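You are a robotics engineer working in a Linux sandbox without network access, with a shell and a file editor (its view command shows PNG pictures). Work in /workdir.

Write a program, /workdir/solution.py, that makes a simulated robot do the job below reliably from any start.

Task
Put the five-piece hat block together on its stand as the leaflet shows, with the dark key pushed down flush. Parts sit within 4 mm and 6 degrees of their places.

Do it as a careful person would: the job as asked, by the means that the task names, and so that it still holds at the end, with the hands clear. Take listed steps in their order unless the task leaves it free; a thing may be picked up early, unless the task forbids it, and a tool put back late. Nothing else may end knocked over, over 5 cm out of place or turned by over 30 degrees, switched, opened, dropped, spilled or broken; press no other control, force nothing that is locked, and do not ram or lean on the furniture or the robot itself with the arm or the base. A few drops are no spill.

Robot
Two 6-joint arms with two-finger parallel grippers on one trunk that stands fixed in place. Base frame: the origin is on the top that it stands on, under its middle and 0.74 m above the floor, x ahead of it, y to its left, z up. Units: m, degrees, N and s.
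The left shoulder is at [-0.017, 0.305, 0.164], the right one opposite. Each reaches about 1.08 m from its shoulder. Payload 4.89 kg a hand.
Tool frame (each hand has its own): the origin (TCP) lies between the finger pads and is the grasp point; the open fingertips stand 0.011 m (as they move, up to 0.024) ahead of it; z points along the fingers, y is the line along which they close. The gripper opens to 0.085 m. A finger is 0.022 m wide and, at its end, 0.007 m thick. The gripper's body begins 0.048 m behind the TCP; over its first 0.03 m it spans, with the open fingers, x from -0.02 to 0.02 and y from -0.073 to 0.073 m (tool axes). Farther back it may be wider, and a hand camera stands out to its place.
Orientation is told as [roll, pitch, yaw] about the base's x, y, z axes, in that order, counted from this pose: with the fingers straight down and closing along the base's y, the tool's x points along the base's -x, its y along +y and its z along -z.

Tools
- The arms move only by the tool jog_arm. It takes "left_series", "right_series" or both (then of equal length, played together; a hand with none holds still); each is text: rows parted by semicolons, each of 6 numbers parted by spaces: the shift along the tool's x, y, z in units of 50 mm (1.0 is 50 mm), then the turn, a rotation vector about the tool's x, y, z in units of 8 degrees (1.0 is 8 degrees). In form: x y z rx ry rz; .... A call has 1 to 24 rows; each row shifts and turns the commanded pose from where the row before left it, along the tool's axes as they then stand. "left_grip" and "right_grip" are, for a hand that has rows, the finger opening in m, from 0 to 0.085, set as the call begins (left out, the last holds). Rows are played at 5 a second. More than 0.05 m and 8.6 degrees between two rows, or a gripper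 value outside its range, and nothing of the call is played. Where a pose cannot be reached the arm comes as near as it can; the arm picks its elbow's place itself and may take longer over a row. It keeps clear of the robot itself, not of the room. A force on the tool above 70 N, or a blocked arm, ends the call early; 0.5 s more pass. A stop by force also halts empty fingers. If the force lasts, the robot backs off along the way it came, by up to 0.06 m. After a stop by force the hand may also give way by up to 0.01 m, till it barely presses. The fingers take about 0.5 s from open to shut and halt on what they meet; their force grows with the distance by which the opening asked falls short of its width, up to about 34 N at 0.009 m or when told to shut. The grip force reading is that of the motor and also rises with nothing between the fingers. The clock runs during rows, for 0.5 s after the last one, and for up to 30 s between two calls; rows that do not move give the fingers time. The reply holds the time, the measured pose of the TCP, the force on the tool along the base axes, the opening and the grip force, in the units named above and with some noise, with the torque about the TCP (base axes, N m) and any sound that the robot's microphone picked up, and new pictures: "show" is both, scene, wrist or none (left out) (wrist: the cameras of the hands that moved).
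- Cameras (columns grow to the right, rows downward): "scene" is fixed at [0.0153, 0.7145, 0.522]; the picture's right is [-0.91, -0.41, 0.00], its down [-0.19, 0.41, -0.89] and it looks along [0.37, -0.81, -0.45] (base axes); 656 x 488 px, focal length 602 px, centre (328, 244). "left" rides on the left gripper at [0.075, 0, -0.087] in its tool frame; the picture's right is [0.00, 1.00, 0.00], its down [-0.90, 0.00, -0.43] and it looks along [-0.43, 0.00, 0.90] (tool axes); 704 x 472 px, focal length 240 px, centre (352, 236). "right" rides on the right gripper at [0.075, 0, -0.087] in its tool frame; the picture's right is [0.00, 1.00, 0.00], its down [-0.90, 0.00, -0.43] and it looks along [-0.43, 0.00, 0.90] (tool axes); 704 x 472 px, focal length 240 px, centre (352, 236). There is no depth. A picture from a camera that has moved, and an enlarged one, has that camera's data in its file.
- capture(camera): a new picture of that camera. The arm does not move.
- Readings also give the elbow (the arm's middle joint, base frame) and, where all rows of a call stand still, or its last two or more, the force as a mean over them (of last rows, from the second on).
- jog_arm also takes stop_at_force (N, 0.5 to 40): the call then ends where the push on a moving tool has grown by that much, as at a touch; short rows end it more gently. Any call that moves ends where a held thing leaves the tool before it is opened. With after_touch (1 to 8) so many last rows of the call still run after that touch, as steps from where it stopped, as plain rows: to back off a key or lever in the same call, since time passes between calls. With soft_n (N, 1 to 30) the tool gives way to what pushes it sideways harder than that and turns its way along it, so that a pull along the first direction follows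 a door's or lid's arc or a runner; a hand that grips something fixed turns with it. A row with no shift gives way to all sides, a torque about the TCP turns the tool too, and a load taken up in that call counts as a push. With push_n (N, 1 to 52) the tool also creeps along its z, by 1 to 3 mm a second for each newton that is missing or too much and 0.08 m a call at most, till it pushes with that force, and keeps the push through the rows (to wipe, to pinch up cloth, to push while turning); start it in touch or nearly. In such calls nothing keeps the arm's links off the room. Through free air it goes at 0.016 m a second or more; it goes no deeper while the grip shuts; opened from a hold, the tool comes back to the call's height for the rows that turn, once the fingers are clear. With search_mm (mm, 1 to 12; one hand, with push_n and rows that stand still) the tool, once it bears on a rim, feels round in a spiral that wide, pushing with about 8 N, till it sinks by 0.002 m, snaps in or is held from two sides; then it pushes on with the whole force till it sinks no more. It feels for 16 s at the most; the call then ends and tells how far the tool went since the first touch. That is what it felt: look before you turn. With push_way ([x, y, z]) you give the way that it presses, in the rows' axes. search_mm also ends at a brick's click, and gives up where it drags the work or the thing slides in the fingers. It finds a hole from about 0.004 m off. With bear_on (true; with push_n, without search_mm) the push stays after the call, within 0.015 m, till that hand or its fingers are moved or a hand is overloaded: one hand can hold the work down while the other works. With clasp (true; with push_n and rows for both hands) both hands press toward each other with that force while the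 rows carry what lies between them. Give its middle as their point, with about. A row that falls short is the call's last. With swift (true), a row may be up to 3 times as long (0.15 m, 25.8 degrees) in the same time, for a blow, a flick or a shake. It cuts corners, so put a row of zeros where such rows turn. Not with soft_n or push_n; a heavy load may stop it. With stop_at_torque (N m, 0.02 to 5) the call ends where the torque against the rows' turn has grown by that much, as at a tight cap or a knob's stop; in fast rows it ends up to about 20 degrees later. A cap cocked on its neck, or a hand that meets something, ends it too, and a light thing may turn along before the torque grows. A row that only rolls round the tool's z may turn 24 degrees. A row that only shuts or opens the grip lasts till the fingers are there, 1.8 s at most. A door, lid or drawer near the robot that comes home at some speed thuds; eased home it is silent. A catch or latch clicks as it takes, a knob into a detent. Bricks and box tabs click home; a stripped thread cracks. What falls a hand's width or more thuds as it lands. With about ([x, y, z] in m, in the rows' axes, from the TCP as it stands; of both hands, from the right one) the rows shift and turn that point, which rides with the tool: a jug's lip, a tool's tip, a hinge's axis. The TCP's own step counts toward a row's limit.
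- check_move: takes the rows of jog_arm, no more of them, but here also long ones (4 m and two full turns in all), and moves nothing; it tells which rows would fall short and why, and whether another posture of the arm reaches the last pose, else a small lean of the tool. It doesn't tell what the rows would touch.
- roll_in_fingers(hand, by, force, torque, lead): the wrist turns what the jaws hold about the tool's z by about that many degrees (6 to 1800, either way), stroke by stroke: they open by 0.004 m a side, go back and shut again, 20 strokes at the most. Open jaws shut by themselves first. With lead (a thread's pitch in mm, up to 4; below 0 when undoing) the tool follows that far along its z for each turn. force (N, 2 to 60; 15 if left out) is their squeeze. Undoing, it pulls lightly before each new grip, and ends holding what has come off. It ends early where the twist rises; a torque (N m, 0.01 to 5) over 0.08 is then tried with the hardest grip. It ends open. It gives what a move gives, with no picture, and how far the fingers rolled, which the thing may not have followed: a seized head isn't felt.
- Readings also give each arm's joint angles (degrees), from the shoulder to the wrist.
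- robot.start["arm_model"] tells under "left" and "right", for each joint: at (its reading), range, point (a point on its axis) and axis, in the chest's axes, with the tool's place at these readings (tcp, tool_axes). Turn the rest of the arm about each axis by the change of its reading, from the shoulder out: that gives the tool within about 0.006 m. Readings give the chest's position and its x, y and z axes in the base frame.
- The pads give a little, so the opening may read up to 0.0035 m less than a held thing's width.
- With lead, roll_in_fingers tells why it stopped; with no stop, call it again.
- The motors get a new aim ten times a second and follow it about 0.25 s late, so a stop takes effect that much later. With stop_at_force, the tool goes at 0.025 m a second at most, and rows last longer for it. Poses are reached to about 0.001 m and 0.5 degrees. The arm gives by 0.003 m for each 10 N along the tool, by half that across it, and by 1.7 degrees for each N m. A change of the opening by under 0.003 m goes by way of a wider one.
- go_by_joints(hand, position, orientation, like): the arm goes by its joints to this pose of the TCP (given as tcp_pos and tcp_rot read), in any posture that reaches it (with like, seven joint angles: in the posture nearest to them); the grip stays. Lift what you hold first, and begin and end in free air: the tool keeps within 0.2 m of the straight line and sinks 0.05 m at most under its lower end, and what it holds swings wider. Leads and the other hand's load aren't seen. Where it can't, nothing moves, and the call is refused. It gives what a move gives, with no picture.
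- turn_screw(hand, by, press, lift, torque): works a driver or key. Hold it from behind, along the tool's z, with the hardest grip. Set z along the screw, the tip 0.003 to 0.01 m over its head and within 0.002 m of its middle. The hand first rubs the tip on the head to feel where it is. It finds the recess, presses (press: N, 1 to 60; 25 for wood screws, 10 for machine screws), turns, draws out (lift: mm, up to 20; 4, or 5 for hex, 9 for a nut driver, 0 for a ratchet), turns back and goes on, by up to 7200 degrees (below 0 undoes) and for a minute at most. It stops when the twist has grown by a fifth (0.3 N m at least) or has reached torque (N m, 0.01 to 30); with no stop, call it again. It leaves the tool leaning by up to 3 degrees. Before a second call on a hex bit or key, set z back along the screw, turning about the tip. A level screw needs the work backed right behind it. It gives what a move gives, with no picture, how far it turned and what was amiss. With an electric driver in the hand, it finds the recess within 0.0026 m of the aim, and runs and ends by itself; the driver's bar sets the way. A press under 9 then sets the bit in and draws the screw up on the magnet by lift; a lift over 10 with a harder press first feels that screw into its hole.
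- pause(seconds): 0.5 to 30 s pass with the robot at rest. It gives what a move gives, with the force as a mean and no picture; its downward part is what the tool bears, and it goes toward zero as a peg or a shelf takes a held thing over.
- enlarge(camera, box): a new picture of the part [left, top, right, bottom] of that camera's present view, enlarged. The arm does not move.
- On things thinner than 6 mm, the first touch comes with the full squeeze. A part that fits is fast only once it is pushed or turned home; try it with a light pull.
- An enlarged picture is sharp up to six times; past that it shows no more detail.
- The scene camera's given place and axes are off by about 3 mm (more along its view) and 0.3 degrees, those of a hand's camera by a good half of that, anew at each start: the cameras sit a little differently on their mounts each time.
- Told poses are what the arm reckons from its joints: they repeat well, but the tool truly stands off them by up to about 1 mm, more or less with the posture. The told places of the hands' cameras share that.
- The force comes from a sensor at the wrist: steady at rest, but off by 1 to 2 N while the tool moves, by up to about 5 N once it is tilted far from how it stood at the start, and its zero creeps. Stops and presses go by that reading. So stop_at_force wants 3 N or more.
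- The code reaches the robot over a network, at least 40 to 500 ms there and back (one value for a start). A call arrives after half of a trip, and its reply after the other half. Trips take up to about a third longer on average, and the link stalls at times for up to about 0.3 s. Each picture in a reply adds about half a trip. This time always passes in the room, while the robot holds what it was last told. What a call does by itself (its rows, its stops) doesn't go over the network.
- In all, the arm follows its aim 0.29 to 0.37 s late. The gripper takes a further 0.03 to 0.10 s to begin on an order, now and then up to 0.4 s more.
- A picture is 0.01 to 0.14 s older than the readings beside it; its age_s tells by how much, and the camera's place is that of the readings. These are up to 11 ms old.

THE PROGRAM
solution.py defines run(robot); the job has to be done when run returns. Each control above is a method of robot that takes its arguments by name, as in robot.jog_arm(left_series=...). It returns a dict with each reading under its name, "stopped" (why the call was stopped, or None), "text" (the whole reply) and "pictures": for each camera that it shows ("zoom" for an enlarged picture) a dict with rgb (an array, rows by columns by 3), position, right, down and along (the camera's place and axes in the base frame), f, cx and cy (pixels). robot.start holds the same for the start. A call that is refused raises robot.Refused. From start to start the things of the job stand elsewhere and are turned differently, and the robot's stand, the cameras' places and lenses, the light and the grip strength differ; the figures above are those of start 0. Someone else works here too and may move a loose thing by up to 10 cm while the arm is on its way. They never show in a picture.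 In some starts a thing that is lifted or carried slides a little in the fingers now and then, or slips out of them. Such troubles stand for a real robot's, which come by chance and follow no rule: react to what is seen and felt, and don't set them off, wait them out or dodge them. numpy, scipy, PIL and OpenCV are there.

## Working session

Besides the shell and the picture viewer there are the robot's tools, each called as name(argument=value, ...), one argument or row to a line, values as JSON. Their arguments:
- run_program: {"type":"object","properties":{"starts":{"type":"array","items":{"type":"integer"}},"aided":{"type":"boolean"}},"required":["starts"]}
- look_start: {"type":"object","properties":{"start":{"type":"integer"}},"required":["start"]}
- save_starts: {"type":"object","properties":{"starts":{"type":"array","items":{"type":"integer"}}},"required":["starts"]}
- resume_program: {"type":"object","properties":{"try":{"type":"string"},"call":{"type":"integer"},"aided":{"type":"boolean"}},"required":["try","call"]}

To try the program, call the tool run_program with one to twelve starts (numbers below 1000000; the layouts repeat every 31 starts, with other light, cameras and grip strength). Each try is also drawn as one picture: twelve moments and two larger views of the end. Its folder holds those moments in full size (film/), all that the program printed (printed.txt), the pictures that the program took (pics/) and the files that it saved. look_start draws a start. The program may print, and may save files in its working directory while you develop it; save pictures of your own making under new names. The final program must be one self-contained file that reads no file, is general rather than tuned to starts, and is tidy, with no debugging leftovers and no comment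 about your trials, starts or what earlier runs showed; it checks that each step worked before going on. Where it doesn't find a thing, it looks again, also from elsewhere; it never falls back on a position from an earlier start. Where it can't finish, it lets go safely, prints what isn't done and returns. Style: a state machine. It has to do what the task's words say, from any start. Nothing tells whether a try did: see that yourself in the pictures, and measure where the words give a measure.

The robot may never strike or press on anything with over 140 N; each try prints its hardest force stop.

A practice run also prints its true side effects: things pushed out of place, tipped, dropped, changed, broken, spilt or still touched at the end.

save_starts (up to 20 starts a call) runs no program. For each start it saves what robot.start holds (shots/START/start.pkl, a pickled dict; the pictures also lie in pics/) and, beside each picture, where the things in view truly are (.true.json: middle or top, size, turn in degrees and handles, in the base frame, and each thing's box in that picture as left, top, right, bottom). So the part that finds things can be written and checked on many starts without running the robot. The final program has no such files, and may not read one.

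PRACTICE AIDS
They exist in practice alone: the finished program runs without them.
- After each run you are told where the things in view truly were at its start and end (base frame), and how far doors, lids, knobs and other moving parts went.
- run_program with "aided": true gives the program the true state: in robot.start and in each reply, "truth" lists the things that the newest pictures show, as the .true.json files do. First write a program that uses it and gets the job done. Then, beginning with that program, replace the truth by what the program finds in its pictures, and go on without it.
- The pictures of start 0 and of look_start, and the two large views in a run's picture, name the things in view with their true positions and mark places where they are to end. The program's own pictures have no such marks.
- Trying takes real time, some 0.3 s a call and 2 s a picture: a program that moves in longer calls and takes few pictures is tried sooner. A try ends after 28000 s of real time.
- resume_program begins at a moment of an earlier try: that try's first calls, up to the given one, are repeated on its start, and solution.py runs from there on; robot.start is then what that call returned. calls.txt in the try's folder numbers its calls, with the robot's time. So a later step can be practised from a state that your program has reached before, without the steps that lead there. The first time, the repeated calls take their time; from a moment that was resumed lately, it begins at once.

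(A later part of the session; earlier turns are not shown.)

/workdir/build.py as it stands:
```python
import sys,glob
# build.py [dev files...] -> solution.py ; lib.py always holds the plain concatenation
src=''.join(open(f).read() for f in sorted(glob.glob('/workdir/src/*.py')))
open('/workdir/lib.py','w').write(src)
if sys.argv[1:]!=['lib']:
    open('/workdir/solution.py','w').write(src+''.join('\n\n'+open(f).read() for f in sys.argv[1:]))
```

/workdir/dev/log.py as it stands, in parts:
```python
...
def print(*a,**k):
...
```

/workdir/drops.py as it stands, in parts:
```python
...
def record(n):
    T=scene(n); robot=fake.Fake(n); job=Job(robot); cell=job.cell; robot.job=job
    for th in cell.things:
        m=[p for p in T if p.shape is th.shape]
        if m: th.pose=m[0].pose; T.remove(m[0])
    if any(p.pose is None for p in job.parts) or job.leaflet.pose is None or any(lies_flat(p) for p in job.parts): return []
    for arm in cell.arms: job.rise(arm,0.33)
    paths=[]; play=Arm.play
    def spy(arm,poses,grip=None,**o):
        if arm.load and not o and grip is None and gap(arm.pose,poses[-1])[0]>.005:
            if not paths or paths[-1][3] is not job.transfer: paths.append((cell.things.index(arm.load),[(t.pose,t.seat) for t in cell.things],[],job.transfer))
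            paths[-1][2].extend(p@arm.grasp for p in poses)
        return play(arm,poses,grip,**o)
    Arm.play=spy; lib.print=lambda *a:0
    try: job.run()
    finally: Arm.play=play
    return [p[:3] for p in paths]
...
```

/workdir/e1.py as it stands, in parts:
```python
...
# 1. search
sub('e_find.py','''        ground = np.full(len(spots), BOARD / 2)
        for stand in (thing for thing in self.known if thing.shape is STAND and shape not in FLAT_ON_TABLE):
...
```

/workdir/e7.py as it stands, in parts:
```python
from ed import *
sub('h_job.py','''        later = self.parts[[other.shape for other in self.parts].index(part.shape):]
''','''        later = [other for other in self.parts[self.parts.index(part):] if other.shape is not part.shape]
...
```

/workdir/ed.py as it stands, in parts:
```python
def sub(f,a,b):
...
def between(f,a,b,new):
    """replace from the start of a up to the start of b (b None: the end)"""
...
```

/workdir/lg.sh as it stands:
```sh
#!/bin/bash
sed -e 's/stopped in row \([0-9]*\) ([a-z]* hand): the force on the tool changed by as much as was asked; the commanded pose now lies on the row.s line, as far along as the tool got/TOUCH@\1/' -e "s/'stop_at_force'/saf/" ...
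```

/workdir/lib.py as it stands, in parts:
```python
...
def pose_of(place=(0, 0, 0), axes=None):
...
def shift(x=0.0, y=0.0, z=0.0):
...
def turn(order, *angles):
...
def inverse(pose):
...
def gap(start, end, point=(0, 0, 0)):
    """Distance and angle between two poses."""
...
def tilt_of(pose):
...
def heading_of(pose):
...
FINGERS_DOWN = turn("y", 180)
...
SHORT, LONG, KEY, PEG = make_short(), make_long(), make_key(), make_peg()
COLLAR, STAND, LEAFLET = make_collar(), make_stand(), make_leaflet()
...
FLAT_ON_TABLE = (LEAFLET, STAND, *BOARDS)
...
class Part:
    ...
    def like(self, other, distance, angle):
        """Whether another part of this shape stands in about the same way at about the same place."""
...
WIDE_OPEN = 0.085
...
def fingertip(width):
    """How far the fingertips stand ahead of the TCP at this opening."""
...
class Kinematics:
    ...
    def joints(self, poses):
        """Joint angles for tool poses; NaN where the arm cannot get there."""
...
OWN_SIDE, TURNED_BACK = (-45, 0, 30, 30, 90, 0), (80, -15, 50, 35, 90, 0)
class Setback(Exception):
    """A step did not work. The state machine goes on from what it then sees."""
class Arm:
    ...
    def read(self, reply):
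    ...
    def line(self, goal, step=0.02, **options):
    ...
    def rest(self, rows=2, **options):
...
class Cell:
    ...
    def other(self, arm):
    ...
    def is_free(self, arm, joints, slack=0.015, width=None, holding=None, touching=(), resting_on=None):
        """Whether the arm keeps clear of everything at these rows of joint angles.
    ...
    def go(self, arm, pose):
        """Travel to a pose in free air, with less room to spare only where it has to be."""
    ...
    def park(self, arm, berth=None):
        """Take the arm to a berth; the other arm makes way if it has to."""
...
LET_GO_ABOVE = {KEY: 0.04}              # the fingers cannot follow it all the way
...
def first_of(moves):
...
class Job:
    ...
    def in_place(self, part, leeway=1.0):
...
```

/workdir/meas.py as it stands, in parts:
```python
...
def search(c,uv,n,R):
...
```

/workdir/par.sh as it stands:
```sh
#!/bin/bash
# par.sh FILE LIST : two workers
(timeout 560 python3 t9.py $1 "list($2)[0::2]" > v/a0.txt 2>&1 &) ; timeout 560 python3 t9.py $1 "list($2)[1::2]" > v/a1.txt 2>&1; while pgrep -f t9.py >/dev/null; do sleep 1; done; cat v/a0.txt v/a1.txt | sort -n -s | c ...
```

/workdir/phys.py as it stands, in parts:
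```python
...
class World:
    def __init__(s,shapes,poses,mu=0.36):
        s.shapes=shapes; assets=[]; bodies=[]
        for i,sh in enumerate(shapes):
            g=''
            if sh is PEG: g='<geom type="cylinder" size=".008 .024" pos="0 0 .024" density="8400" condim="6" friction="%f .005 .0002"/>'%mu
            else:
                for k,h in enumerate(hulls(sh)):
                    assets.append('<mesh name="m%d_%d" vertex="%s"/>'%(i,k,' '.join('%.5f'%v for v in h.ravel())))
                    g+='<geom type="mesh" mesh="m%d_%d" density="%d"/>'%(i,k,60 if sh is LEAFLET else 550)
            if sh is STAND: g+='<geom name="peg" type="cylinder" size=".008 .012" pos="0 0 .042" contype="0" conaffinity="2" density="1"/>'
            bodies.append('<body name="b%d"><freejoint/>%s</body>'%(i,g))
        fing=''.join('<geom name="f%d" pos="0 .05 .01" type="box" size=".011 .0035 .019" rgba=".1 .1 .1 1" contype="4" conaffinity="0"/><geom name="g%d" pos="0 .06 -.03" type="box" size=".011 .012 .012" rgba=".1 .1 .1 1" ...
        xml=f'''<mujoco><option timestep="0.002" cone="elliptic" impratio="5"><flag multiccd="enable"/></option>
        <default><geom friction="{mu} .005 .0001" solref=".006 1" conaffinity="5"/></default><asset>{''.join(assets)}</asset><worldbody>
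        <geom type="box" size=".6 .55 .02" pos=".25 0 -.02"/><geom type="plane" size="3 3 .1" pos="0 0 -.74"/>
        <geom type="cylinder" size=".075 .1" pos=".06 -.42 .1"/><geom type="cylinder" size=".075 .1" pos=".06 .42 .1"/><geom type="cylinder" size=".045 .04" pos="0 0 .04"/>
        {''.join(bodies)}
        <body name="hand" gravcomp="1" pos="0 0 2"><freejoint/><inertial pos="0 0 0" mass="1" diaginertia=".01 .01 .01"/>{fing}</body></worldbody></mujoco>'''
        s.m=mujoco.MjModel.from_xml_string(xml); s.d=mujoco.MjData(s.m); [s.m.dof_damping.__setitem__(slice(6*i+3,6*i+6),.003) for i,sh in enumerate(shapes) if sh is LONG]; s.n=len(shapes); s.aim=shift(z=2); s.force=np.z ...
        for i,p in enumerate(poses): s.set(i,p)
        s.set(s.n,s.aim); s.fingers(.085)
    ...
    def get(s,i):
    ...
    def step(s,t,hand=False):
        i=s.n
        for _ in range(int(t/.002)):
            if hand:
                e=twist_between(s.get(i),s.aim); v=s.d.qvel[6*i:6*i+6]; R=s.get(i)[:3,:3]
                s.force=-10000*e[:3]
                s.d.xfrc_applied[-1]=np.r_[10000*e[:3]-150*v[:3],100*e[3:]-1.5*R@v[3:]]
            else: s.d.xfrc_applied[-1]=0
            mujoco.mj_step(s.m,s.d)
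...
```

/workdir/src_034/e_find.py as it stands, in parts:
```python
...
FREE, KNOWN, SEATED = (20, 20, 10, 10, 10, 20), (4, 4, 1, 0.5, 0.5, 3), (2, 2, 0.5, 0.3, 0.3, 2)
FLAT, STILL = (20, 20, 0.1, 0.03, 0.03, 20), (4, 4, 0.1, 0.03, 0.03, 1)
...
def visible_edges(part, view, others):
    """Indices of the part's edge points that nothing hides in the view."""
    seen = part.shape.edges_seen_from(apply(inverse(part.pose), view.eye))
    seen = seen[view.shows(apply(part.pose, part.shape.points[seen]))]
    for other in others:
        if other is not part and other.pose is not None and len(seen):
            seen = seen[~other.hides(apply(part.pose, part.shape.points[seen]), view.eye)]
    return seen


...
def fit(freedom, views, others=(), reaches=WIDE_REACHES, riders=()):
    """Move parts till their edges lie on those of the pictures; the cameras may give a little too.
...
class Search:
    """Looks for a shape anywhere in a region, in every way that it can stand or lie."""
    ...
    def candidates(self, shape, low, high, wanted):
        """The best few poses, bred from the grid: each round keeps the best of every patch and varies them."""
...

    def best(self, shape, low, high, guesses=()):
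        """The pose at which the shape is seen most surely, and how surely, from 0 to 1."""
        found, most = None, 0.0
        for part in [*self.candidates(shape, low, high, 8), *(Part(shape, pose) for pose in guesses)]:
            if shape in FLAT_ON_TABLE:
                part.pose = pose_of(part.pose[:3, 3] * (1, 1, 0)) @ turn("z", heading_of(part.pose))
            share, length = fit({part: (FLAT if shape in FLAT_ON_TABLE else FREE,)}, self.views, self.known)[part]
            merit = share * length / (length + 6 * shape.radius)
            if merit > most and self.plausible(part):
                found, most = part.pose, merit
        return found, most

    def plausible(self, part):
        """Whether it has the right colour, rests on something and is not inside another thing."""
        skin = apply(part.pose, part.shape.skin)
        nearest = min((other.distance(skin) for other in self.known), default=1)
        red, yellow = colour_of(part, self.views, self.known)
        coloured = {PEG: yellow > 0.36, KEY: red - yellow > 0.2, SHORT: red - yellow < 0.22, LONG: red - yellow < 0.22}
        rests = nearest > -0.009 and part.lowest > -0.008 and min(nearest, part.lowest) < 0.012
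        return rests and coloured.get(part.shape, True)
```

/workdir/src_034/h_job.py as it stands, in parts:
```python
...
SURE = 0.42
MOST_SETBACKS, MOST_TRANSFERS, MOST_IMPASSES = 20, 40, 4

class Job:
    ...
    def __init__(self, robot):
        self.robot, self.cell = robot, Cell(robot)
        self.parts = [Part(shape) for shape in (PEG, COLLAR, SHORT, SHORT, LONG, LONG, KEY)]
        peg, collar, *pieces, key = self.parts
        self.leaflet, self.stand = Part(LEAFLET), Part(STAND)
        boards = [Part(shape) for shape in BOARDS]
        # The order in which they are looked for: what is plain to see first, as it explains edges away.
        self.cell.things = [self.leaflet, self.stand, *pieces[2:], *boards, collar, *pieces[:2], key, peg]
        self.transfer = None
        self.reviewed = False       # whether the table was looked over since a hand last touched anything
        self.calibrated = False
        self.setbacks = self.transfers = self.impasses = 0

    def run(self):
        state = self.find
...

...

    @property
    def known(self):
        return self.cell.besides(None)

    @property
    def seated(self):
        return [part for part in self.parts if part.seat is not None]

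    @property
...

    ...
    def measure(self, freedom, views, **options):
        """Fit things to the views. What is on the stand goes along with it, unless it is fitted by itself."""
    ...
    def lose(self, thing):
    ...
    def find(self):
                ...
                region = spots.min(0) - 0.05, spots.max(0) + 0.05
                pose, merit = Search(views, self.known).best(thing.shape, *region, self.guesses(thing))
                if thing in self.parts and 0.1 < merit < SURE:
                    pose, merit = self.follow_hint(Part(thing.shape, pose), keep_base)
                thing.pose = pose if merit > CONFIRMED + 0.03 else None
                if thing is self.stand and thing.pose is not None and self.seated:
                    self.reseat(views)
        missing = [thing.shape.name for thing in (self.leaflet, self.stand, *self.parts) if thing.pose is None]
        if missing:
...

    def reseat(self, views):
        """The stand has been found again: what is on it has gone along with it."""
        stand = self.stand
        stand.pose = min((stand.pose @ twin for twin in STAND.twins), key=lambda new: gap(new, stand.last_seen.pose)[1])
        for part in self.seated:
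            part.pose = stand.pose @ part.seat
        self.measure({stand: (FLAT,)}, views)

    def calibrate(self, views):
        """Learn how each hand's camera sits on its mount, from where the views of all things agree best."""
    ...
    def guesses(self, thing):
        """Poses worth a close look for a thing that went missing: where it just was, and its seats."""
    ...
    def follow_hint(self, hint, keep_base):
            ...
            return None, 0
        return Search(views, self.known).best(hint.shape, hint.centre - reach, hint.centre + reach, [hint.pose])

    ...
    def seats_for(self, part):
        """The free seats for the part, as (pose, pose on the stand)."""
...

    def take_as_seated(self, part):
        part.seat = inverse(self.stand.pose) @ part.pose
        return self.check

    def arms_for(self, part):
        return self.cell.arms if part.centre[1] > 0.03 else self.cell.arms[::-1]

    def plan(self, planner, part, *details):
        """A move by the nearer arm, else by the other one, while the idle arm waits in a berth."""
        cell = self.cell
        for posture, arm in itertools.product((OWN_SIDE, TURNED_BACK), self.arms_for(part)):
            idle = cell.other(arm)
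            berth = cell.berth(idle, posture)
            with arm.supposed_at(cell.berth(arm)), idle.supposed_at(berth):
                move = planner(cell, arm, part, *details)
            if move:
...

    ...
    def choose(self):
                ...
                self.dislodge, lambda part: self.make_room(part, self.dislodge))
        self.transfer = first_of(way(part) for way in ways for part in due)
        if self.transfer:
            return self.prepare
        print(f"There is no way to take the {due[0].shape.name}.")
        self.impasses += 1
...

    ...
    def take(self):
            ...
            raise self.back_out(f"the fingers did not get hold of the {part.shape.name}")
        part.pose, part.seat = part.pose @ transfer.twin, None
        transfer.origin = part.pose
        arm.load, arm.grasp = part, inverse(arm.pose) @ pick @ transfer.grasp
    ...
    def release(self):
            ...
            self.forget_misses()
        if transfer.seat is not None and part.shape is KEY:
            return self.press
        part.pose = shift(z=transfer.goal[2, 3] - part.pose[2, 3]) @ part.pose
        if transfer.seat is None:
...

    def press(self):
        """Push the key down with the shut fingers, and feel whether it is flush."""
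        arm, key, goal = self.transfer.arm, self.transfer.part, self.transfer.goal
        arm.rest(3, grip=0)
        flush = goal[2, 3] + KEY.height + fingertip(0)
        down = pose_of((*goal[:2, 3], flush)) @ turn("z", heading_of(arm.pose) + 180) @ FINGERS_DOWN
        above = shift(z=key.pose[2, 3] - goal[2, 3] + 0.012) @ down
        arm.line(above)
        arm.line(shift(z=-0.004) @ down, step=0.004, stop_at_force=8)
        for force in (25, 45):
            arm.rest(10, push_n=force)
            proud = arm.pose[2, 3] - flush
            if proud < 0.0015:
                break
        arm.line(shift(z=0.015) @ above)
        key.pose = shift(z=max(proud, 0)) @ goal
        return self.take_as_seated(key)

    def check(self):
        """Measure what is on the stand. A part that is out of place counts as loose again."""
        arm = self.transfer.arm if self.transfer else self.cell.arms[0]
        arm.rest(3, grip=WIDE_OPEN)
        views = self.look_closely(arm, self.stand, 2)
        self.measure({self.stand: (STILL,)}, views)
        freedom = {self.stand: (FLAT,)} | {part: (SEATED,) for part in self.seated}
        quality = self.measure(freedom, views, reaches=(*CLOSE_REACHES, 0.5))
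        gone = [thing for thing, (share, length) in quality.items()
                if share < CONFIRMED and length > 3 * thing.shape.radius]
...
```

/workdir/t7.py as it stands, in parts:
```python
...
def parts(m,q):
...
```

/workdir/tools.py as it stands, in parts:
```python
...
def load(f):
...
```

```bash
cd /workdir && for d in runs/03[34]*; do ./lg.sh $(basename $d) | grep -A4 "^== press" | grep -E "saf|push_n" | sed -e 's/.*-> //' -e 's/miss.*F/F/' | tr '\n' ' '; echo; done | cut -c1-170; for d in runs/03[34]*; do awk '/^== choose/{n=0} /^  plan /{n++} /^== prepare/{if(n>m)m=n} END{printf "%d ",m}' $d/log.txt; done; cat ed.py; cat fake.py
```

```text
TOUCH@14 tcp [295.5 12.1 163.7] F [-0.2 -0.4 1.2] w 0.0 None tcp [295.5 12.2 163.6] F [-4.8 -4.5 22.9] w 0.0 
None tcp [295.7 108.6 163.3] F [-1.4 -1.6 7.5] w 0.0 None tcp [295.7 108.6 163.2] F [-4.6 -3.1 25.5] w 0.0 
TOUCH@14 tcp [341. 72.3 163.8] F [-0.3 0.1 0.4] w 0.0 None tcp [341. 72.4 163.7] F [-4.4 -4.9 25.5] w 0.0 
TOUCH@15 tcp [243.2 62.1 164.4] F [-0.8 -0.8 1.3] w 0.0 None tcp [243.2 62.2 164.4] F [-3.9 -5.5 24.9] w 0.0 
TOUCH@15 tcp [339.1 64.6 163.7] F [-0.4 0.3 1. ] w 0.0 None tcp [339. 64.6 163.6] F [-1.1 -3.2 23.5] w 0.0 
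TOUCH@15 tcp [324.5 -34.2 163.9] F [ 0.6 -1.1 1.3] w 0.0 None tcp [324.5 -34.1 163.7] F [-4.7 -5.1 25.9] w 0.0 
TOUCH@14 tcp [277.1 109.6 164.3] F [1.7 1.4 1.8] w 0.0 None tcp [277.1 109.7 164.2] F [-1.6 -4.2 24.6] w 0.0 
TOUCH@15 tcp [269.4 51.9 163.7] F [-0.1 -1.1 1.6] w 0.0 None tcp [269.6 52.1 163.7] F [-3.6 -5.7 25.2] w 0.0 
TOUCH@15 tcp [296. 3.6 163.7] F [0.3 0.8 1.2] w 0.0 None tcp [296. 3.8 163.6] F [-5. -4.5 26.4] w 0.0 
TOUCH@14 tcp [331.9 49.9 163.6] F [1. 0.9 1. ] w 0.0 None tcp [331.9 50. 163.5] F [-2.7 -3.8 24.6] w 0.0 
TOUCH@14 tcp [318.2 59. 164.4] F [ 0.6 -0.4 1.7] w 0.0 None tcp [318.2 59.2 164.3] F [-3.8 -5.1 24.9] w 0.0 
TOUCH@15 tcp [345.5 -41.3 163.5] F [0.1 0.1 1.2] w 0.0 None tcp [345.5 -41.2 163.4] F [-5.2 -3.7 25.7] w 0.0 
TOUCH@14 tcp [286.4 -43.5 163.8] F [ 0.1 -0.9 2. ] w 0.0 None tcp [286.4 -43.4 163.7] F [-5. -5.4 27. ] w 0.0 
TOUCH@15 tcp [344.7 60. 164. ] F [ 0. -0.2 1.6] w 0.0 None tcp [344.7 60.1 163.9] F [-3.7 -4.6 24.5] w 0.0 
TOUCH@14 tcp [352.8 64.8 163.8] F [ 0.2 -1.5 0.6] w 0.0 None tcp [352.8 64.9 163.6] F [-4.2 -5.7 23.3] w 0.0 
TOUCH@14 tcp [208. 58.8 163.5] F [0.4 0.1 1. ] w 0.0 None tcp [208. 59. 163.4] F [-2.8 -5.9 25.7] w 0.0 
None tcp [345.5 0.7 163.9] F [-1.5 -1.1 6.6] w 0.0 None tcp [345.5 0.8 163.9] F [-5.2 -4.4 24.2] w 0.0 
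TOUCH@15 tcp [351.7 52.9 164.3] F [-0.9 0.3 0.4] w 0.0 None tcp [351.6 53. 164.2] F [-6. -4.5 23.6] w 0.0 
TOUCH@14 tcp [340.4 -2.2 163.4] F [0.4 0.3 1.8] w 0.0 None tcp [340.4 -2.2 163.2] F [-4.1 -3.8 26. ] w 0.0 
TOUCH@14 tcp [355.7 45. 163.9] F [-0.4 0.2 0.6] w 0.0 None tcp [355.7 45.1 163.8] F [-5.3 -4.7 26.1] w 0.0 
TOUCH@15 tcp [346.8 60.4 163.7] F [1.2 0.8 1.8] w 0.0 None tcp [346.8 60.5 163.6] F [-3.4 -3.7 25.3] w 0.0 
TOUCH@15 tcp [326.7 49.9 163. ] F [0.6 0.1 1. ] w 0.0 None tcp [326.7 49.9 162.9] F [-3.3 -4.9 24.4] w 0.0 
TOUCH@14 tcp [280.1 5.2 164. ] F [ 0. -0.5 0.8] w 0.0 None tcp [280.1 5.3 163.9] F [-4.4 -5.1 25.4] w 0.0 
TOUCH@15 tcp [301.1 97.3 163.8] F [-1.8 0.3 0.9] w 0.0 None tcp [301.1 97.4 163.7] F [-5.7 -4.9 23.9] w 0.0 
30 1 1 1 1 1 1 1 1 1 25 1 4 1 13 1 1 1 5 1 1 2 19 5 def sub(f,a,b):
    f=f if '/' in f else '/workdir/src/'+f
    s=open(f).read(); assert s.count(a)==1,(f,s.count(a),a); open(f,'w').write(s.replace(a,b))
def between(f,a,b,new):
    """replace from the start of a up to the start of b (b None: the end)"""
    f=f if '/' in f else '/workdir/src/'+f
    s=open(f).read(); assert s.count(a)==1,(f,s.count(a),a); i=s.index(a); j=len(s) if b is None else s.index(b,i+1)
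    open(f,'w').write(s[:i]+new+s[j:])
"""kinematic stand-in for the robot, for checking plans offline"""
import pickle,json,numpy as np,lib
from lib import *
class Refused(Exception): pass
class Fake:
    Refused=Refused
    def __init__(s,n):
        s.start=pickle.load(open(f'/workdir/shots/{n}/start.pkl','rb')); s.r=dict(s.start); s.calls=0
        s.T={h:pose_of(s.r[h+'_tcp_pos'])@turn('xyz',*s.r[h+'_tcp_rot'])@FINGERS_DOWN for h in HANDS}
    def jog_arm(s,**k):
        s.calls+=1
        s.r['stopped']=None
        for h in HANDS:
            if h+'_series' in k:
                rows=[np.array(r.split(),float) for r in k[h+'_series'].split(';')]; assert 1<=len(rows)<=24
                for r in rows:
                    assert np.linalg.norm(r[:3])<=1 and np.linalg.norm(r[3:])*8<=8.6,r
                    s.T[h]=s.T[h]@pose_of(r[:3]*.05,Rotation.from_rotvec(r[3:]*8,degrees=True).as_matrix())
                tr=s.job.transfer
                if 'soft_n' in k and tr.arm.load:
                    deep=tr.goal[2,3]-(s.T[h]@tr.arm.grasp)[2,3]
                    if deep>0: s.T[h]=shift(z=deep)@s.T[h]; s.r['stopped']='touch'
                s.r[h+'_tcp_pos']=s.T[h][:3,3]; s.r[h+'_tcp_rot']=Rotation.from_matrix((s.T[h]@inverse(FINGERS_DOWN))[:3,:3]).as_euler('xyz',degrees=True)
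                s.r[h+'_joint angles']=np.insert(Kinematics(h).joints(s.T[h])[0],2,0)
                if h+'_grip' in k:
                    w=k[h+'_grip']; tr=s.job.transfer
                    s.r[h+'_width']=tr.thickness if w==0 and isinstance(tr,Transfer) and tr.part.seat is None else w
        return dict(s.r)
    def capture(s,camera):
        p=dict(s.start['pictures'][camera]); C=s.T[camera]@CAMERA
        p['right'],p['down'],p['along'],p['position']=C[:3].T
        return {'pictures':{camera:p}}
    def enlarge(s,camera,box):
        return {'pictures':{'zoom':s.capture(camera)['pictures'][camera]}}
```

```bash
cd /workdir && python3 - <<'E'
from ed import *
# key only by touch
sub('h_job.py','''        self.calibrated = False
        self.setbacks = self.transfers = self.impasses = 0
''','''        self.calibrated = False
        self.mirages = []           # what looked like a part, and was felt not to be there
        self.setbacks = self.transfers = self.impasses = self.plans = 0
''')
sub('h_job.py','MOST_SETBACKS, MOST_TRANSFERS, MOST_IMPASSES = 20, 40, 4','MOST_SETBACKS, MOST_TRANSFERS, MOST_IMPASSES, MOST_PLANS = 20, 40, 4, 150')
sub('h_job.py','''    @property
    def due(self):''','''    @property
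    def last_arm(self):
        return self.transfer.arm if self.transfer else self.cell.arms[0]

    @property
    def due(self):''')
sub('h_job.py','''                pose, merit = Search(views, self.known).best(thing.shape, *region, self.guesses(thing))
''','''                load = self.seated if thing is self.stand else ()
                pose, merit = self.search(views).best(thing.shape, *region, self.guesses(thing), load)
''')
sub('h_job.py','''        return Search(views, self.known).best(hint.shape,''','''        return self.search(views).best(hint.shape,''')
sub('h_job.py','''    def reseat(self, views):
        """The stand has been found again: what is on it has gone along with it."""
        stand = self.stand
        stand.pose = min((stand.pose @ twin for twin in STAND.twins), key=lambda new: gap(new, stand.last_seen.pose)[1])
        for part in self.seated:
            part.pose = stand.pose @ part.seat
        self.measure({stand: (FLAT,)}, views)

''','''    def search(self, views):
        return Search(views, self.known + self.mirages)

''')
sub('h_job.py','''                if thing is self.stand and thing.pose is not None and self.seated:
                    self.reseat(views)
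''','''                for part in load if thing.pose is not None else ():
                    part.pose = thing.pose @ part.seat
''')
sub('h_job.py','''    def take_as_seated(self, part):
        part.seat = inverse(self.stand.pose) @ part.pose
        return self.check
''','''    def take_as_seated(self, part):
        """The state that tests a part in its seat. The key is felt for, as its empty hole looks much like it."""
        if part.shape is KEY:
            return self.press
        part.seat = inverse(self.stand.pose) @ part.pose
        return self.check
''')
sub('h_job.py','''        if transfer.seat is not None and part.shape is KEY:
            return self.press
        part.pose''','''        part.pose''')
between('h_job.py','    def press(self):','    def check(self):','''    def press(self):
        """Push the key down with the shut fingers, and feel whether it is flush."""
        cell, arm, key = self.cell, self.last_arm, self.parts[-1]
        goal, seat = self.seats_for(key)[0]
        flush = goal[2, 3] + KEY.height + fingertip(0)
        downs = [pose_of((*goal[:2, 3], flush)) @ turn("z", heading_of(arm.pose) + swivel) @ FINGERS_DOWN
                 for swivel in (180, 90, 270, 0)]
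        arm.rest(3, grip=0)
        cell.park(cell.other(arm), self.transfer and self.transfer.berth)
        down = max(downs, key=lambda pose: cell.is_free(arm, arm.model.joints(shift(z=0.02) @ pose)))
        above = shift(z=LET_GO_ABOVE[KEY] + 0.015) @ down
        cell.go(arm, above)
        if not arm.line(shift(z=-0.009) @ down, step=0.004, stop_at_force=8):
            arm.line(above)
            self.mirages = [Part(KEY, goal)]
            self.lose(key)
            raise Setback("there is no key in the hole")
        for force in (25, 45):
            arm.rest(10, push_n=force)
            proud = arm.pose[2, 3] - flush
            if proud < 0.0015:
                break
        arm.line(shift(z=0.015) @ above)
        key.pose, key.seat = shift(z=max(proud, 0)) @ goal, shift(z=max(proud, 0)) @ seat
        return self.check

''')
sub('h_job.py','''        arm = self.transfer.arm if self.transfer else self.cell.arms[0]
        arm.rest(3, grip=WIDE_OPEN)''','''        arm = self.last_arm
        arm.rest(3, grip=WIDE_OPEN)''')
sub('h_job.py','''        part.pose, part.seat = part.pose @ transfer.twin, None
''','''        part.pose, part.seat, self.mirages = part.pose @ transfer.twin, None, []
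''')
# planning budget
sub('h_job.py','''        cell = self.cell
        for posture, arm in itertools.product((OWN_SIDE, TURNED_BACK), self.arms_for(part)):
''','''        cell = self.cell
        self.plans += 1
        for posture, arm in itertools.product((OWN_SIDE, TURNED_BACK), self.arms_for(part)):
            if self.plans > MOST_PLANS:
                break
''')
sub('h_job.py','''        self.transfer = first_of(way(part) for way in ways for part in due)
        if self.transfer:
            return self.prepare
''','''        for way, part in itertools.product(ways, due):
            self.plans = 0
            self.transfer = way(part)
            if self.transfer:
                return self.prepare
''')
sub('h_job.py','MOST_PLANS = 20, 40, 4, 150','MOST_PLANS = 20, 40, 4, 60')
# search: loaded stand, duplicates
between('e_find.py','    def best(self, shape','    def plausible','''    def best(self, shape, low, high, guesses=(), load=()):
        """The pose at which the shape is seen most surely, and how surely, from 0 to 1.

        guesses: poses to try besides; load: the parts that are seated on it.
        """
        found, most = None, 0.0
        poses = [*(part.pose for part in self.candidates(shape, low, high, 8)), *guesses]
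        for pose, twin in itertools.product(poses, shape.twins if load else shape.twins[:1]):
            flat = shape in FLAT_ON_TABLE
            part = Part(shape, (shift(*pose[:2, 3]) @ turn("z", heading_of(pose)) if flat else pose) @ twin)
            riders = [Part(rider.shape, part.pose @ rider.seat) for rider in load]
            freedom = {part: (FLAT if flat else FREE,)}
            share, length = fit(freedom, self.views, [*self.known, *riders], riders=riders)[part]
            merit = share * length / (length + 6 * shape.radius)
            if merit > most and self.plausible(part):
                found, most = part.pose, merit
        return found, most

''')
sub('e_find.py','''        """Whether it has the right colour, rests on something and is not inside another thing."""
''','''        """Whether it has the right colour, rests on something and is not inside another thing."""
        if any(other.shape is part.shape and part.like(other, 0.015, 25) for other in self.known):
            return False
''')
E
grep -n "transfer and\|self.transfer = " src/h_job.py
```

```text
23:        self.transfer = None
299:            self.transfer = way(part)
335:            self.transfer = lies_flat(part) and plan_tipping(cell, arm, part) or plan_shove(cell, arm, part)
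337:            self.transfer = plan_transfer(cell, arm, part, [(move.goal, None)])
341:            self.transfer = plan_transfer(cell, arm, part, self.seats_for(part))
535:        cell.park(cell.other(arm), self.transfer and self.transfer.berth)
```

```bash
cd /workdir && python3 build.py lib && ls v/*.pkl; sed -i 's/job.rise(arm,0.33)/arm.rise(0.33)/; s/job=Job(robot); cell=job.cell; robot.job=job$/job=Job(robot); job.calibrated=True; cell=job.cell; robot.job=job/' drops.py && python3 - <<'E'
import re
s=open('/workdir/fake.py').read()
s=s.replace("                if 'soft_n' in k and tr.arm.load:","""                if k.get('stop_at_force')==8 and s.r[h+'_width']==0 and s.T[h][2,3]<.1635: s.T[h][2,3]=.164; s.r['stopped']='touch'
                if 'soft_n' in k and tr.arm.load:""")
s=s.replace("isinstance(tr,Transfer) and tr.part.seat is None","isinstance(tr,Transfer) and tr.part.seat is None and not s.job.in_place(tr.part)")
open('/workdir/fake.py','w').write(s)
E
timeout 500 python3 t2.py 0 1 2 3 6 28; python3 - <<'E'
import pickle,collections
from lib import *
import glob
for f in glob.glob('/workdir/v/*.pkl'):
    try:
        S=pickle.load(open(f,'rb')); print(f,len(S),collections.Counter(s[1] for s in S))
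    except Exception as e: print(f,e)
E
```

```text
v/drops1.pkl
0 peg:l0 col:l1 sho:r5 sho:r4 lon:l4 lon:r2 key:r2 11s 263 calls
1 peg:l0 col:l1 sho:r3 sho:r2 lon:r1 lon:r0 8s 226 calls
2 peg:l0 col:l1 sho:r1 sho:r1 lon:r1 lon:r2 key:l*13 key:r1 12s 299 calls
3 peg:l0 col:l1 sho:r1 sho:r3 lon:r5 lon:r3 key:r0 10s 265 calls
6 peg:l3 col:l2 sho:r1 sho:r1 lon:r2 shove tip:r lon:r1 key:r1 11s 287 calls
28 peg:l2 col:l1 sho:r3 sho:r3 lon:r2 lon:r1 key:r1 10s 265 calls
/workdir/v/drops1.pkl 292 Counter({2: 54, 3: 54, 9: 40, 10: 36, 6: 36, 7: 36, 8: 36})
```

```bash
cd /workdir && python3 - <<'E'
import pickle,collections
from lib import *
S=pickle.load(open('v/drops1.pkl','rb'))
K=[k for k,s in enumerate(S) if s[1] in (2,3) and tilt_of(s[2][s[1]][0])>8]
print(len(K)); open('v/K.txt','w').write(str(K).replace(' ',''))
E
LIM=45 ./par.sh v/drops1.pkl $(cat v/K.txt) > v/base_long.txt; cut -c1-200 v/base_long.txt
```

```text
59
21 L4 FAIL long  t94 y-1.0 z8 piece | sho>94 sho>94 tip>94 tip>94 tip>94 tip>94 tip>94 tip>94 tip>94 tip>94 tip>94 tip>94 tip>94 tip>94 tip>94 tip>94 tip>94 tip>94 tip>94 tip>94 TIMEOUT [('leaflet', 1
26 L4 FAIL long  t93 y-0.9 z7 leafl,stand,piece | sho>94 sho>94 sho>94 tip>94 tip>94 tip>94 tip>94 tip>94 tip>94 tip>94 tip>94 tip>94 tip>94 tip>94 TIMEOUT  F74 46s
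27 L4 FAIL long  t66 y+0.9 z8 piece,colla | key:r* sho>90 sho>90 [Setback: the fingers did not get to the long piece] sho>90 [Setback: the fingers did not get to the long piece] sho>90 [Setback: the f
29 L4 FAIL long  t94 y-1.0 z8 colla | tip>94 tip>94 tip>94 tip>94 tip>94 tip>94 tip>94 tip>94 tip>94 tip>94 tip>98 tip>102 tip>0 TIMEOUT [('leaflet', 11)] F74 45s
31 L4 FAIL long  t84 y-0.9 z-0 leafl,piece | [There is no way to take the long piece.] [There is no way to take the long piece.] [There is no way to take the long piece.] [There is no way to take the 
52 L8 FAIL long  t70 y-0.9 z-0 leafl,stand | lon:r [There is no way to take the long piece.] [There is no way to take the long piece.] [There is no way to take the long piece.] [There is no way to tak
53 L8 FAIL long  t90 y+1.0 z8 piece | sho>90 tip>90 tip>90 tip>90 tip>90 tip>90 tip>90 tip>90 tip>90 tip>90 tip>90 tip>90 tip>90 tip>90 tip>90 tip>90 tip>90 tip>90 tip>90 tip>90 TIMEOUT [('leaflet', 1
55 L8 FAIL long  t121 y+0.9 z-0 piece | TIMEOUT  F0 45s
56 L8 -- long piece off the table
57 L8 ok long  t16 y-0.3 z-0 leafl,piece | lon:r  F0 0s
58 L8 FAIL long  t61 y+0.9 z-0 piece | sho>67 sho>82 sho>90 tip>90 tip>90 tip>90 tip>90 tip>90 sho>90 tip>90 tip>90 tip>90 tip>90 TIMEOUT [('stand', 13)] F76 45s
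59 L8 FAIL long  t59 y+0.9 z-0 piece,colla | sho>61 sho>82 sho>90 tip>90 tip>90 tip>90 tip>90 tip>90 tip>90 sho>90 tip>90 tip>90 tip>90 tip>90 TIMEOUT [('stand', 14)] F77 45s
60 L8 FAIL long  t65 y+0.9 z-0 piece,colla | sho>81 sho>90 tip>90 tip>90 sho>90 tip>90 tip>90 tip>90 tip>90 tip>90 tip>90 tip>90 tip>90 tip>90 TIMEOUT  F80 45s
61 L8 FAIL long  t41 y+0.7 z-0 stand,colla | sho>48 [There is no way to take the long piece.] [There is no way to take the long piece.] [There is no way to take the long piece.] [There is no way to ta
84 L11 ok long  t38 y+0.6 z-0  | lon:r* lon:r  F0 5s
86 L11 ok long  t90 y+1.0 z8 piece | sho>88 tip>0 lon:r  F67 7s
89 L11 FAIL long  t94 y-1.0 z8 piece | sho>94 tip>94 tip>94 sho>94 tip>94 tip>94 tip>94 tip>94 tip>94 tip>94 tip>94 tip>94 tip>94 tip>94 tip>94 tip>94 tip>94 tip>94 tip>93 TIMEOUT [('leaflet', 12)] F7
91 L11 FAIL long  t93 y+1.0 z8 stand,piece | sho>90 tip>90 tip>90 tip>90 tip>90 [Setback: the fingers did not find the long piece's] tip>90 [Setback: the fingers did not find the long piece's] sho>90 
92 L11 FAIL long  t90 y+1.0 z8 piece | sho>90 tip>90 tip>90 tip>90 tip>90 tip>90 tip>90 tip>90 tip>90 tip>90 tip>90 tip>90 tip>90 tip>90 tip>90 tip>90 tip>90 tip>90 tip>90 tip>90 TIMEOUT [('leaflet', 
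93 L11 FAIL long  t90 y+1.0 z8 piece | tip>90 tip>90 sho>90 tip>90 tip>90 tip>90 tip>90 tip>90 tip>90 tip>90 tip>90 tip>90 tip>90 tip>90 tip>90 tip>90 tip>90 tip>90 tip>90 tip>90 TIMEOUT [('leaflet', 
118 L17 FAIL long  t90 y+1.0 z8 piece | tip>90 tip>90 sho>90 tip>90 tip>90 tip>90 tip>90 tip>90 tip>90 tip>90 tip>90 tip>90 tip>90 tip>90 tip>90 tip>90 sho>90 TIMEOUT [('leaflet', 12)] F79 46s
120 L17 FAIL long  t94 y-1.0 z8 piece | lon:r sho>94 tip>94 tip>94 tip>94 tip>94 tip>94 tip>94 tip>94 tip>94 tip>94 tip>94 tip>94 tip>94 tip>94 tip>94 tip>94 tip>94 tip>94 TIMEOUT [('leaflet', 11), ('
121 L17 FAIL long  t94 y-1.0 z8 piece | lon:r sho>94 sho>94 tip>94 tip>94 tip>94 tip>94 tip>94 tip>94 tip>94 tip>94 tip>94 tip>94 tip>94 tip>94 tip>94 tip>94 TIMEOUT [('leaflet', 11)] F74 45s
123 L17 FAIL long  t90 y+1.0 z8 piece | tip>90 tip>90 tip>90 tip>90 tip>90 tip>90 tip>90 tip>90 tip>90 tip>90 tip>90 TIMEOUT  F76 45s
125 L17 ok long  t10 y-0.2 z-0 stand,piece | lon:r  F0 1s
127 L17 FAIL long  t90 y+1.0 z8 piece | sho>90 tip>90 tip>90 tip>90 tip>90 tip>90 tip>90 tip>90 tip>90 tip>90 tip>90 tip>90 tip>90 tip>90 tip>90 tip>90 TIMEOUT  F78 45s
148 L19 FAIL long  t90 y+1.0 z-0  | tip>90 tip>90 tip>90 tip>90 tip>90 tip>90 tip>90 tip>90 tip>90 tip>90 tip>90 tip>90 tip>90 tip>90 tip>90 tip>90 tip>90 tip>90 tip>90 tip>90 tip>90 TIMEOUT [('leafle
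149 L19 FAIL long  t149 y+0.5 z-0 leafl | lon:r sho>149 sho>135 [There is no way to take the long piece.] [There is no way to take the long piece.] [There is no way to take the long piece.] [There is 
150 L19 ok long  t8 y-0.1 z-0 stand,piece | lon:r  F0 0s
151 L19 FAIL long  t84 y-1.0 z1 leafl,stand,piece,colla | lon:r [There is no way to take the long piece.] [There is no way to take the long piece.] [There is no way to take the long piece.] [There is 
152 L19 ok long  t98 y+1.0 z8 colla | tip>7 lon:l  F67 3s
153 L19 FAIL long  t90 y+1.0 z-0  | tip>90 tip>90 tip>90 tip>90 tip>90 tip>90 tip>90 tip>90 tip>90 tip>90 tip>90 tip>90 tip>90 tip>90 tip>90 tip>90 tip>90 tip>90 tip>90 tip>90 tip>90 TIMEOUT [('leafle
154 L19 FAIL long  t94 y-1.0 z8 piece | sho>94 tip>94 tip>94 tip>94 tip>94 tip>94 tip>94 tip>94 tip>94 tip>94 tip>94 tip>94 tip>94 tip>94 tip>94 tip>94 tip>94 tip>94 TIMEOUT [('leaflet', 12), ('piece 
156 L19 FAIL long  t94 y-1.0 z8 piece | sho>94 tip>94 tip>94 tip>94 tip>94 tip>94 tip>94 tip>94 tip>94 tip>94 tip>94 tip>94 tip>94 tip>94 tip>94 tip>94 tip>94 tip>94 tip>94 TIMEOUT [('leaflet', 12), (
```

```bash
cd /workdir && for d in runs/0[23]*; do if grep -q "^== tip_up\|^== shove" $d/log.txt 2>/dev/null; then echo "## $d"; ./lg.sh $(basename $d) | grep -E -A9 "^== (tip_up|shove)" | grep -E "^==|TIP|search|Setback" | cut -c1-150 | grep -v "== find\|== review\|== choose\|== prepare"; fi; done | head -90
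```

```text
## runs/021_start37
== shove real 1242s cpu 97s
== approach real 1278s cpu 98s
== tip_up real 1288s cpu 98s
 search long piece 4 (345.0 -451.9 1.3|0.3 0.2 -0.9) [ 346. -401. 57.] m0.43 1.0s
## runs/024_start99
== tip_up real 827s cpu 64s
!! Setback: the long piece would not roll
== recover real 839s cpu 64s
## runs/033_start130
== shove real 1143s cpu 97s
 search long piece 4 (364.6 -373.7 -19.7|89.2 -0.7 0.6) [ 364. -428. 32.] m0.46 1.2s
== tip_up real 1246s cpu 102s
 search long piece 4 (363.1 -421.0 1.7|0.1 0.3 0.9) [ 363. -370. 57.] m0.50 1.2s
## runs/034_start168
== tip_up real 1037s cpu 70s
 search long piece 4 (213.7 -242.7 9.7|0.3 -0.1 -97.8) [ 264. -250. 65.] m0.55 1.3s
## runs/035_start174
== shove real 1416s cpu 80s
 search long piece 4 (337.3 -184.0 89.3|-93.3 -5.4 -152.2) [ 357. -232. 35.] m0.70 1.4s
== tip_up real 1550s cpu 85s
 search long piece 4 (307.5 -139.8 8.1|0.1 0.1 -152.1) [ 331. -185. 63.] m0.62 1.3s
```

```bash
cd /workdir && python3 - <<'E'
from ed import *
f='/workdir/phys.py'
s=open(f).read()
s=s.replace('rgba=".1 .1 .1 1" contype="4"','friction="1 .005 .0001" rgba=".1 .1 .1 1" contype="4"')
s=s.replace("s.force=-10000*e[:3]\n","K=R@np.diag([6000,6000,3300])@R.T; s.force=-K@e[:3]\n").replace("np.r_[10000*e[:3]-150*v[:3],100*e[3:]-1.5*R@v[3:]]","np.r_[K@e[:3]-150*v[:3],34*e[3:]-1.2*R@v[3:]]")
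open(f,'w').write(s)
E
LIM=20 ./par.sh v/drops1.pkl "[21,29,53,92,93,118,148,153,154,156,123,127]" | cut -c1-200
```

```text
21 L4 ok long  t94 y-1.0 z8 piece | sho>94 sho>94 tip>0 lon:r  F34 10s
29 L4 FAIL long  t94 y-1.0 z8 colla | tip>0 TIMEOUT  F39 20s
53 L8 ok long  t90 y+1.0 z8 piece | sho>90 tip>0 lon:r  F41 6s
92 L11 ok long  t90 y+1.0 z8 piece | sho>90 tip>0 lon:r  F38 6s
93 L11 ok long  t90 y+1.0 z8 piece | tip>0 lon:r  F52 3s
118 L17 ok long  t90 y+1.0 z8 piece | tip>0 lon:r  F45 3s
123 L17 ok long  t90 y+1.0 z8 piece | tip>0 lon:r  F37 5s
127 L17 ok long  t90 y+1.0 z8 piece | sho>90 tip>0 lon:r  F46 7s
148 L19 ok long  t90 y+1.0 z-0  | tip>10 lon:r  F45 3s
153 L19 ok long  t90 y+1.0 z-0  | tip>11 lon:r  F44 3s
154 L19 ok long  t94 y-1.0 z8 piece | sho>94 tip>0 lon:r  F34 7s
156 L19 ok long  t94 y-1.0 z8 piece | sho>94 tip>0 lon:r  F35 7s
```

```bash
cd /workdir && sed -i 's/timeout 560/timeout ${TMO:-560}/g' par.sh && TMO=1500 LIM=60 ./par.sh v/drops1.pkl $(cat v/K.txt) > v/base_long.txt; sed -i 's/\[There is no way to take the \([a-z]*\)[a-z ]*.\]/NOWAY/g' v/base_long.txt; grep -c " ok " v/base_long.txt;  grep -v " ok " v/base_long.txt | cut -c1-200
```

```text
46
29 L4 FAIL long  t94 y-1.0 z8 colla | tip>0 TIMEOUT  F39 60s
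31 L4 FAIL long  t84 y-0.9 z-0 leafl,piece | NOWAY NOWAY NOWAY NOWAY [Not done, still to be put in place: 
52 L8 FAIL long  t70 y-0.9 z-0 leafl,stand | lon:r NOWAY NOWAY NOWAY NOWAY [Not done, still to be put in p
55 L8 FAIL long  t121 y+0.9 z-0 piece | TIMEOUT  F0 60s
56 L8 -- long piece off the table
149 L19 FAIL long  t149 y+0.5 z-0 leafl | lon:r sho>135 NOWAY NOWAY NOWAY NOWAY [Not done, still to be put
151 L19 FAIL long  t84 y-1.0 z1 leafl,stand,piece,colla | lon:r NOWAY NOWAY NOWAY NOWAY [Not done, still t
187 L23 FAIL long  t95 y-1.0 z-0 colla | sho>94 NOWAY NOWAY NOWAY NOWAY [Not done, still to be put in plac
212 L26 FAIL long  t89 y+1.0 z-0 piece | lon:r NOWAY NOWAY NOWAY NOWAY [Not done, still to be put in place
218 L26 FAIL long  t54 y-0.8 z-0 long ,piece,colla,key | NOWAY NOWAY NOWAY NOWAY [Not done, still to be pu
222 L26 FAIL long  t66 y-0.9 z8 leafl,piece | sho>96 NOWAY NOWAY NOWAY NOWAY [Not done, still to be put in
249 L29 -- long piece off the table
283 L30 FAIL long  t69 y-0.9 z-0 leafl,stand,piece | NOWAY NOWAY NOWAY NOWAY [Not done, still to be put in
```

```bash
cd /workdir && python3 - <<'E'
import pickle,glob,numpy as np
for d in sorted(glob.glob('runs/035*')):
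    C=pickle.load(open(d+'/calls.pkl','rb')); seen={}
    for n,k,r in C:
        if isinstance(r,dict) and r.get('truth'):
            T=r['truth']; 
            if d.endswith('170') and not seen: print(str(T)[:900])
            T=T if isinstance(T,list) else sum(T.values(),[])
            for t in T:
                p=t.get('middle') or t.get('top')
                seen.setdefault(t['name'],[]).append(p)
    print(d,{n[:14]:round(float(np.ptp(np.array(v),axis=0).max())*1000,1) for n,v in seen.items() if not any(w in n for w in ('piece ','key','peg')) or 'board' in n})
E
```

```text
[{'name': 'hat block stand', 'centre': [0.337, 0.053, 0.015], 'size': [0.228, 0.256, 0.03], 'yaw': -101.0, 'tilt': 0, 'foot_top_z': [0.0, 0.03]}, {'name': 'oval block collar', 'centre': [0.35, 0.385, 0.02], 'size': [0.186, 0.214, 0.024], 'yaw': -96.0, 'tilt': 0, 'foot_top_z': [0.008, 0.032]}, {'name': 'brass block peg', 'centre': [0.29, 0.216, 0.032], 'size': [0.016, 0.016, 0.048], 'yaw': 146.0, 'tilt': 0, 'foot_top_z': [0.008, 0.056]}, {'name': 'long block piece', 'centre': [0.337, -0.38, 0.063], 'size': [0.058, 0.18, 0.11], 'yaw': 57.0, 'tilt': 0, 'foot_top_z': [0.008, 0.118]}, {'name': 'short block piece', 'centre': [0.588, -0.22, 0.055], 'size': [0.043, 0.062, 0.11], 'yaw': -98.0, 'tilt': 0, 'foot_top_z': [0.0, 0.11]}, {'name': 'long block piece', 'centre': [0.325, -0.16, 0.063], 'size': [0.058, 0.18, 0.11], 'yaw': 95.0, 'tilt': 0, 'foot_top_z': [0.008, 0.118]}, {'name': 'short blockTraceback (most recent call last):
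  File "<stdin>", line 12, in <module>
    return _methods._ptp(a, axis=axis, out=out, **kwargs)
           ~~~~~~~~~~~~~^^^^^^^^^^^^^^^^^^^^^^^^^^^^^^^^^
    umr_maximum(a, axis, None, out, keepdims),
    ~~~~~~~~~~~^^^^^^^^^^^^^^^^^^^^^^^^^^^^^^
TypeError: '>=' not supported between instances of 'NoneType' and 'NoneType'
```

```bash
cd /workdir && python3 - <<'E'
import pickle,glob,numpy as np
for d in sorted(glob.glob('runs/035*')):
    C=pickle.load(open(d+'/calls.pkl','rb')); seen={}
    for n,k,r in C:
        if isinstance(r,dict) and r.get('truth'):
            for t in r['truth']: seen.setdefault(t['name'],[]).append(t.get('centre',[0,0,0]))
    print(d,{n[:24]:round(float(np.ptp(np.array(v),axis=0).max())*1000,1) for n,v in seen.items() if not any(w in n for w in ('block piece','key','peg','block collar'))})
E
```

```text
runs/035_start170 {'hat block stand': 0.0, 'hat block leaflet': 0.0, 'collar board': 0.0}
runs/035_start171 {'hat block stand': 1.0, 'hat block leaflet': 0.0, 'collar board': 0.0}
runs/035_start172 {'hat block stand': 1.0, 'hat block leaflet': 0.0, 'collar board': 0.0}
runs/035_start173 {'hat block stand': 0.0, 'hat block leaflet': 0.0, 'collar board': 0.0}
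runs/035_start174 {'hat block stand': 0.0, 'hat block leaflet': 0.0, 'collar board': 0.0}
runs/035_start175 {'hat block stand': 1.0, 'hat block leaflet': 0.0, 'collar board': 0.0}
runs/035_start176 {'hat block stand': 0.0, 'hat block leaflet': 0.0, 'collar board': 0.0}
runs/035_start177 {'hat block stand': 0.0, 'hat block leaflet': 0.0, 'collar board': 0.0}
runs/035_start178 {'hat block stand': 0.0, 'hat block leaflet': 0.0, 'collar board': 0.0}
runs/035_start179 {'hat block stand': 26.0, 'hat block leaflet': 0.0, 'collar board': 1.0}
runs/035_start183 {'hat block stand': 0.0, 'hat block leaflet': 11.0, 'collar board': 0.0}
runs/035_start185 {'hat block stand': 0.0, 'hat block leaflet': 0.0, 'collar board': 0.0}
```

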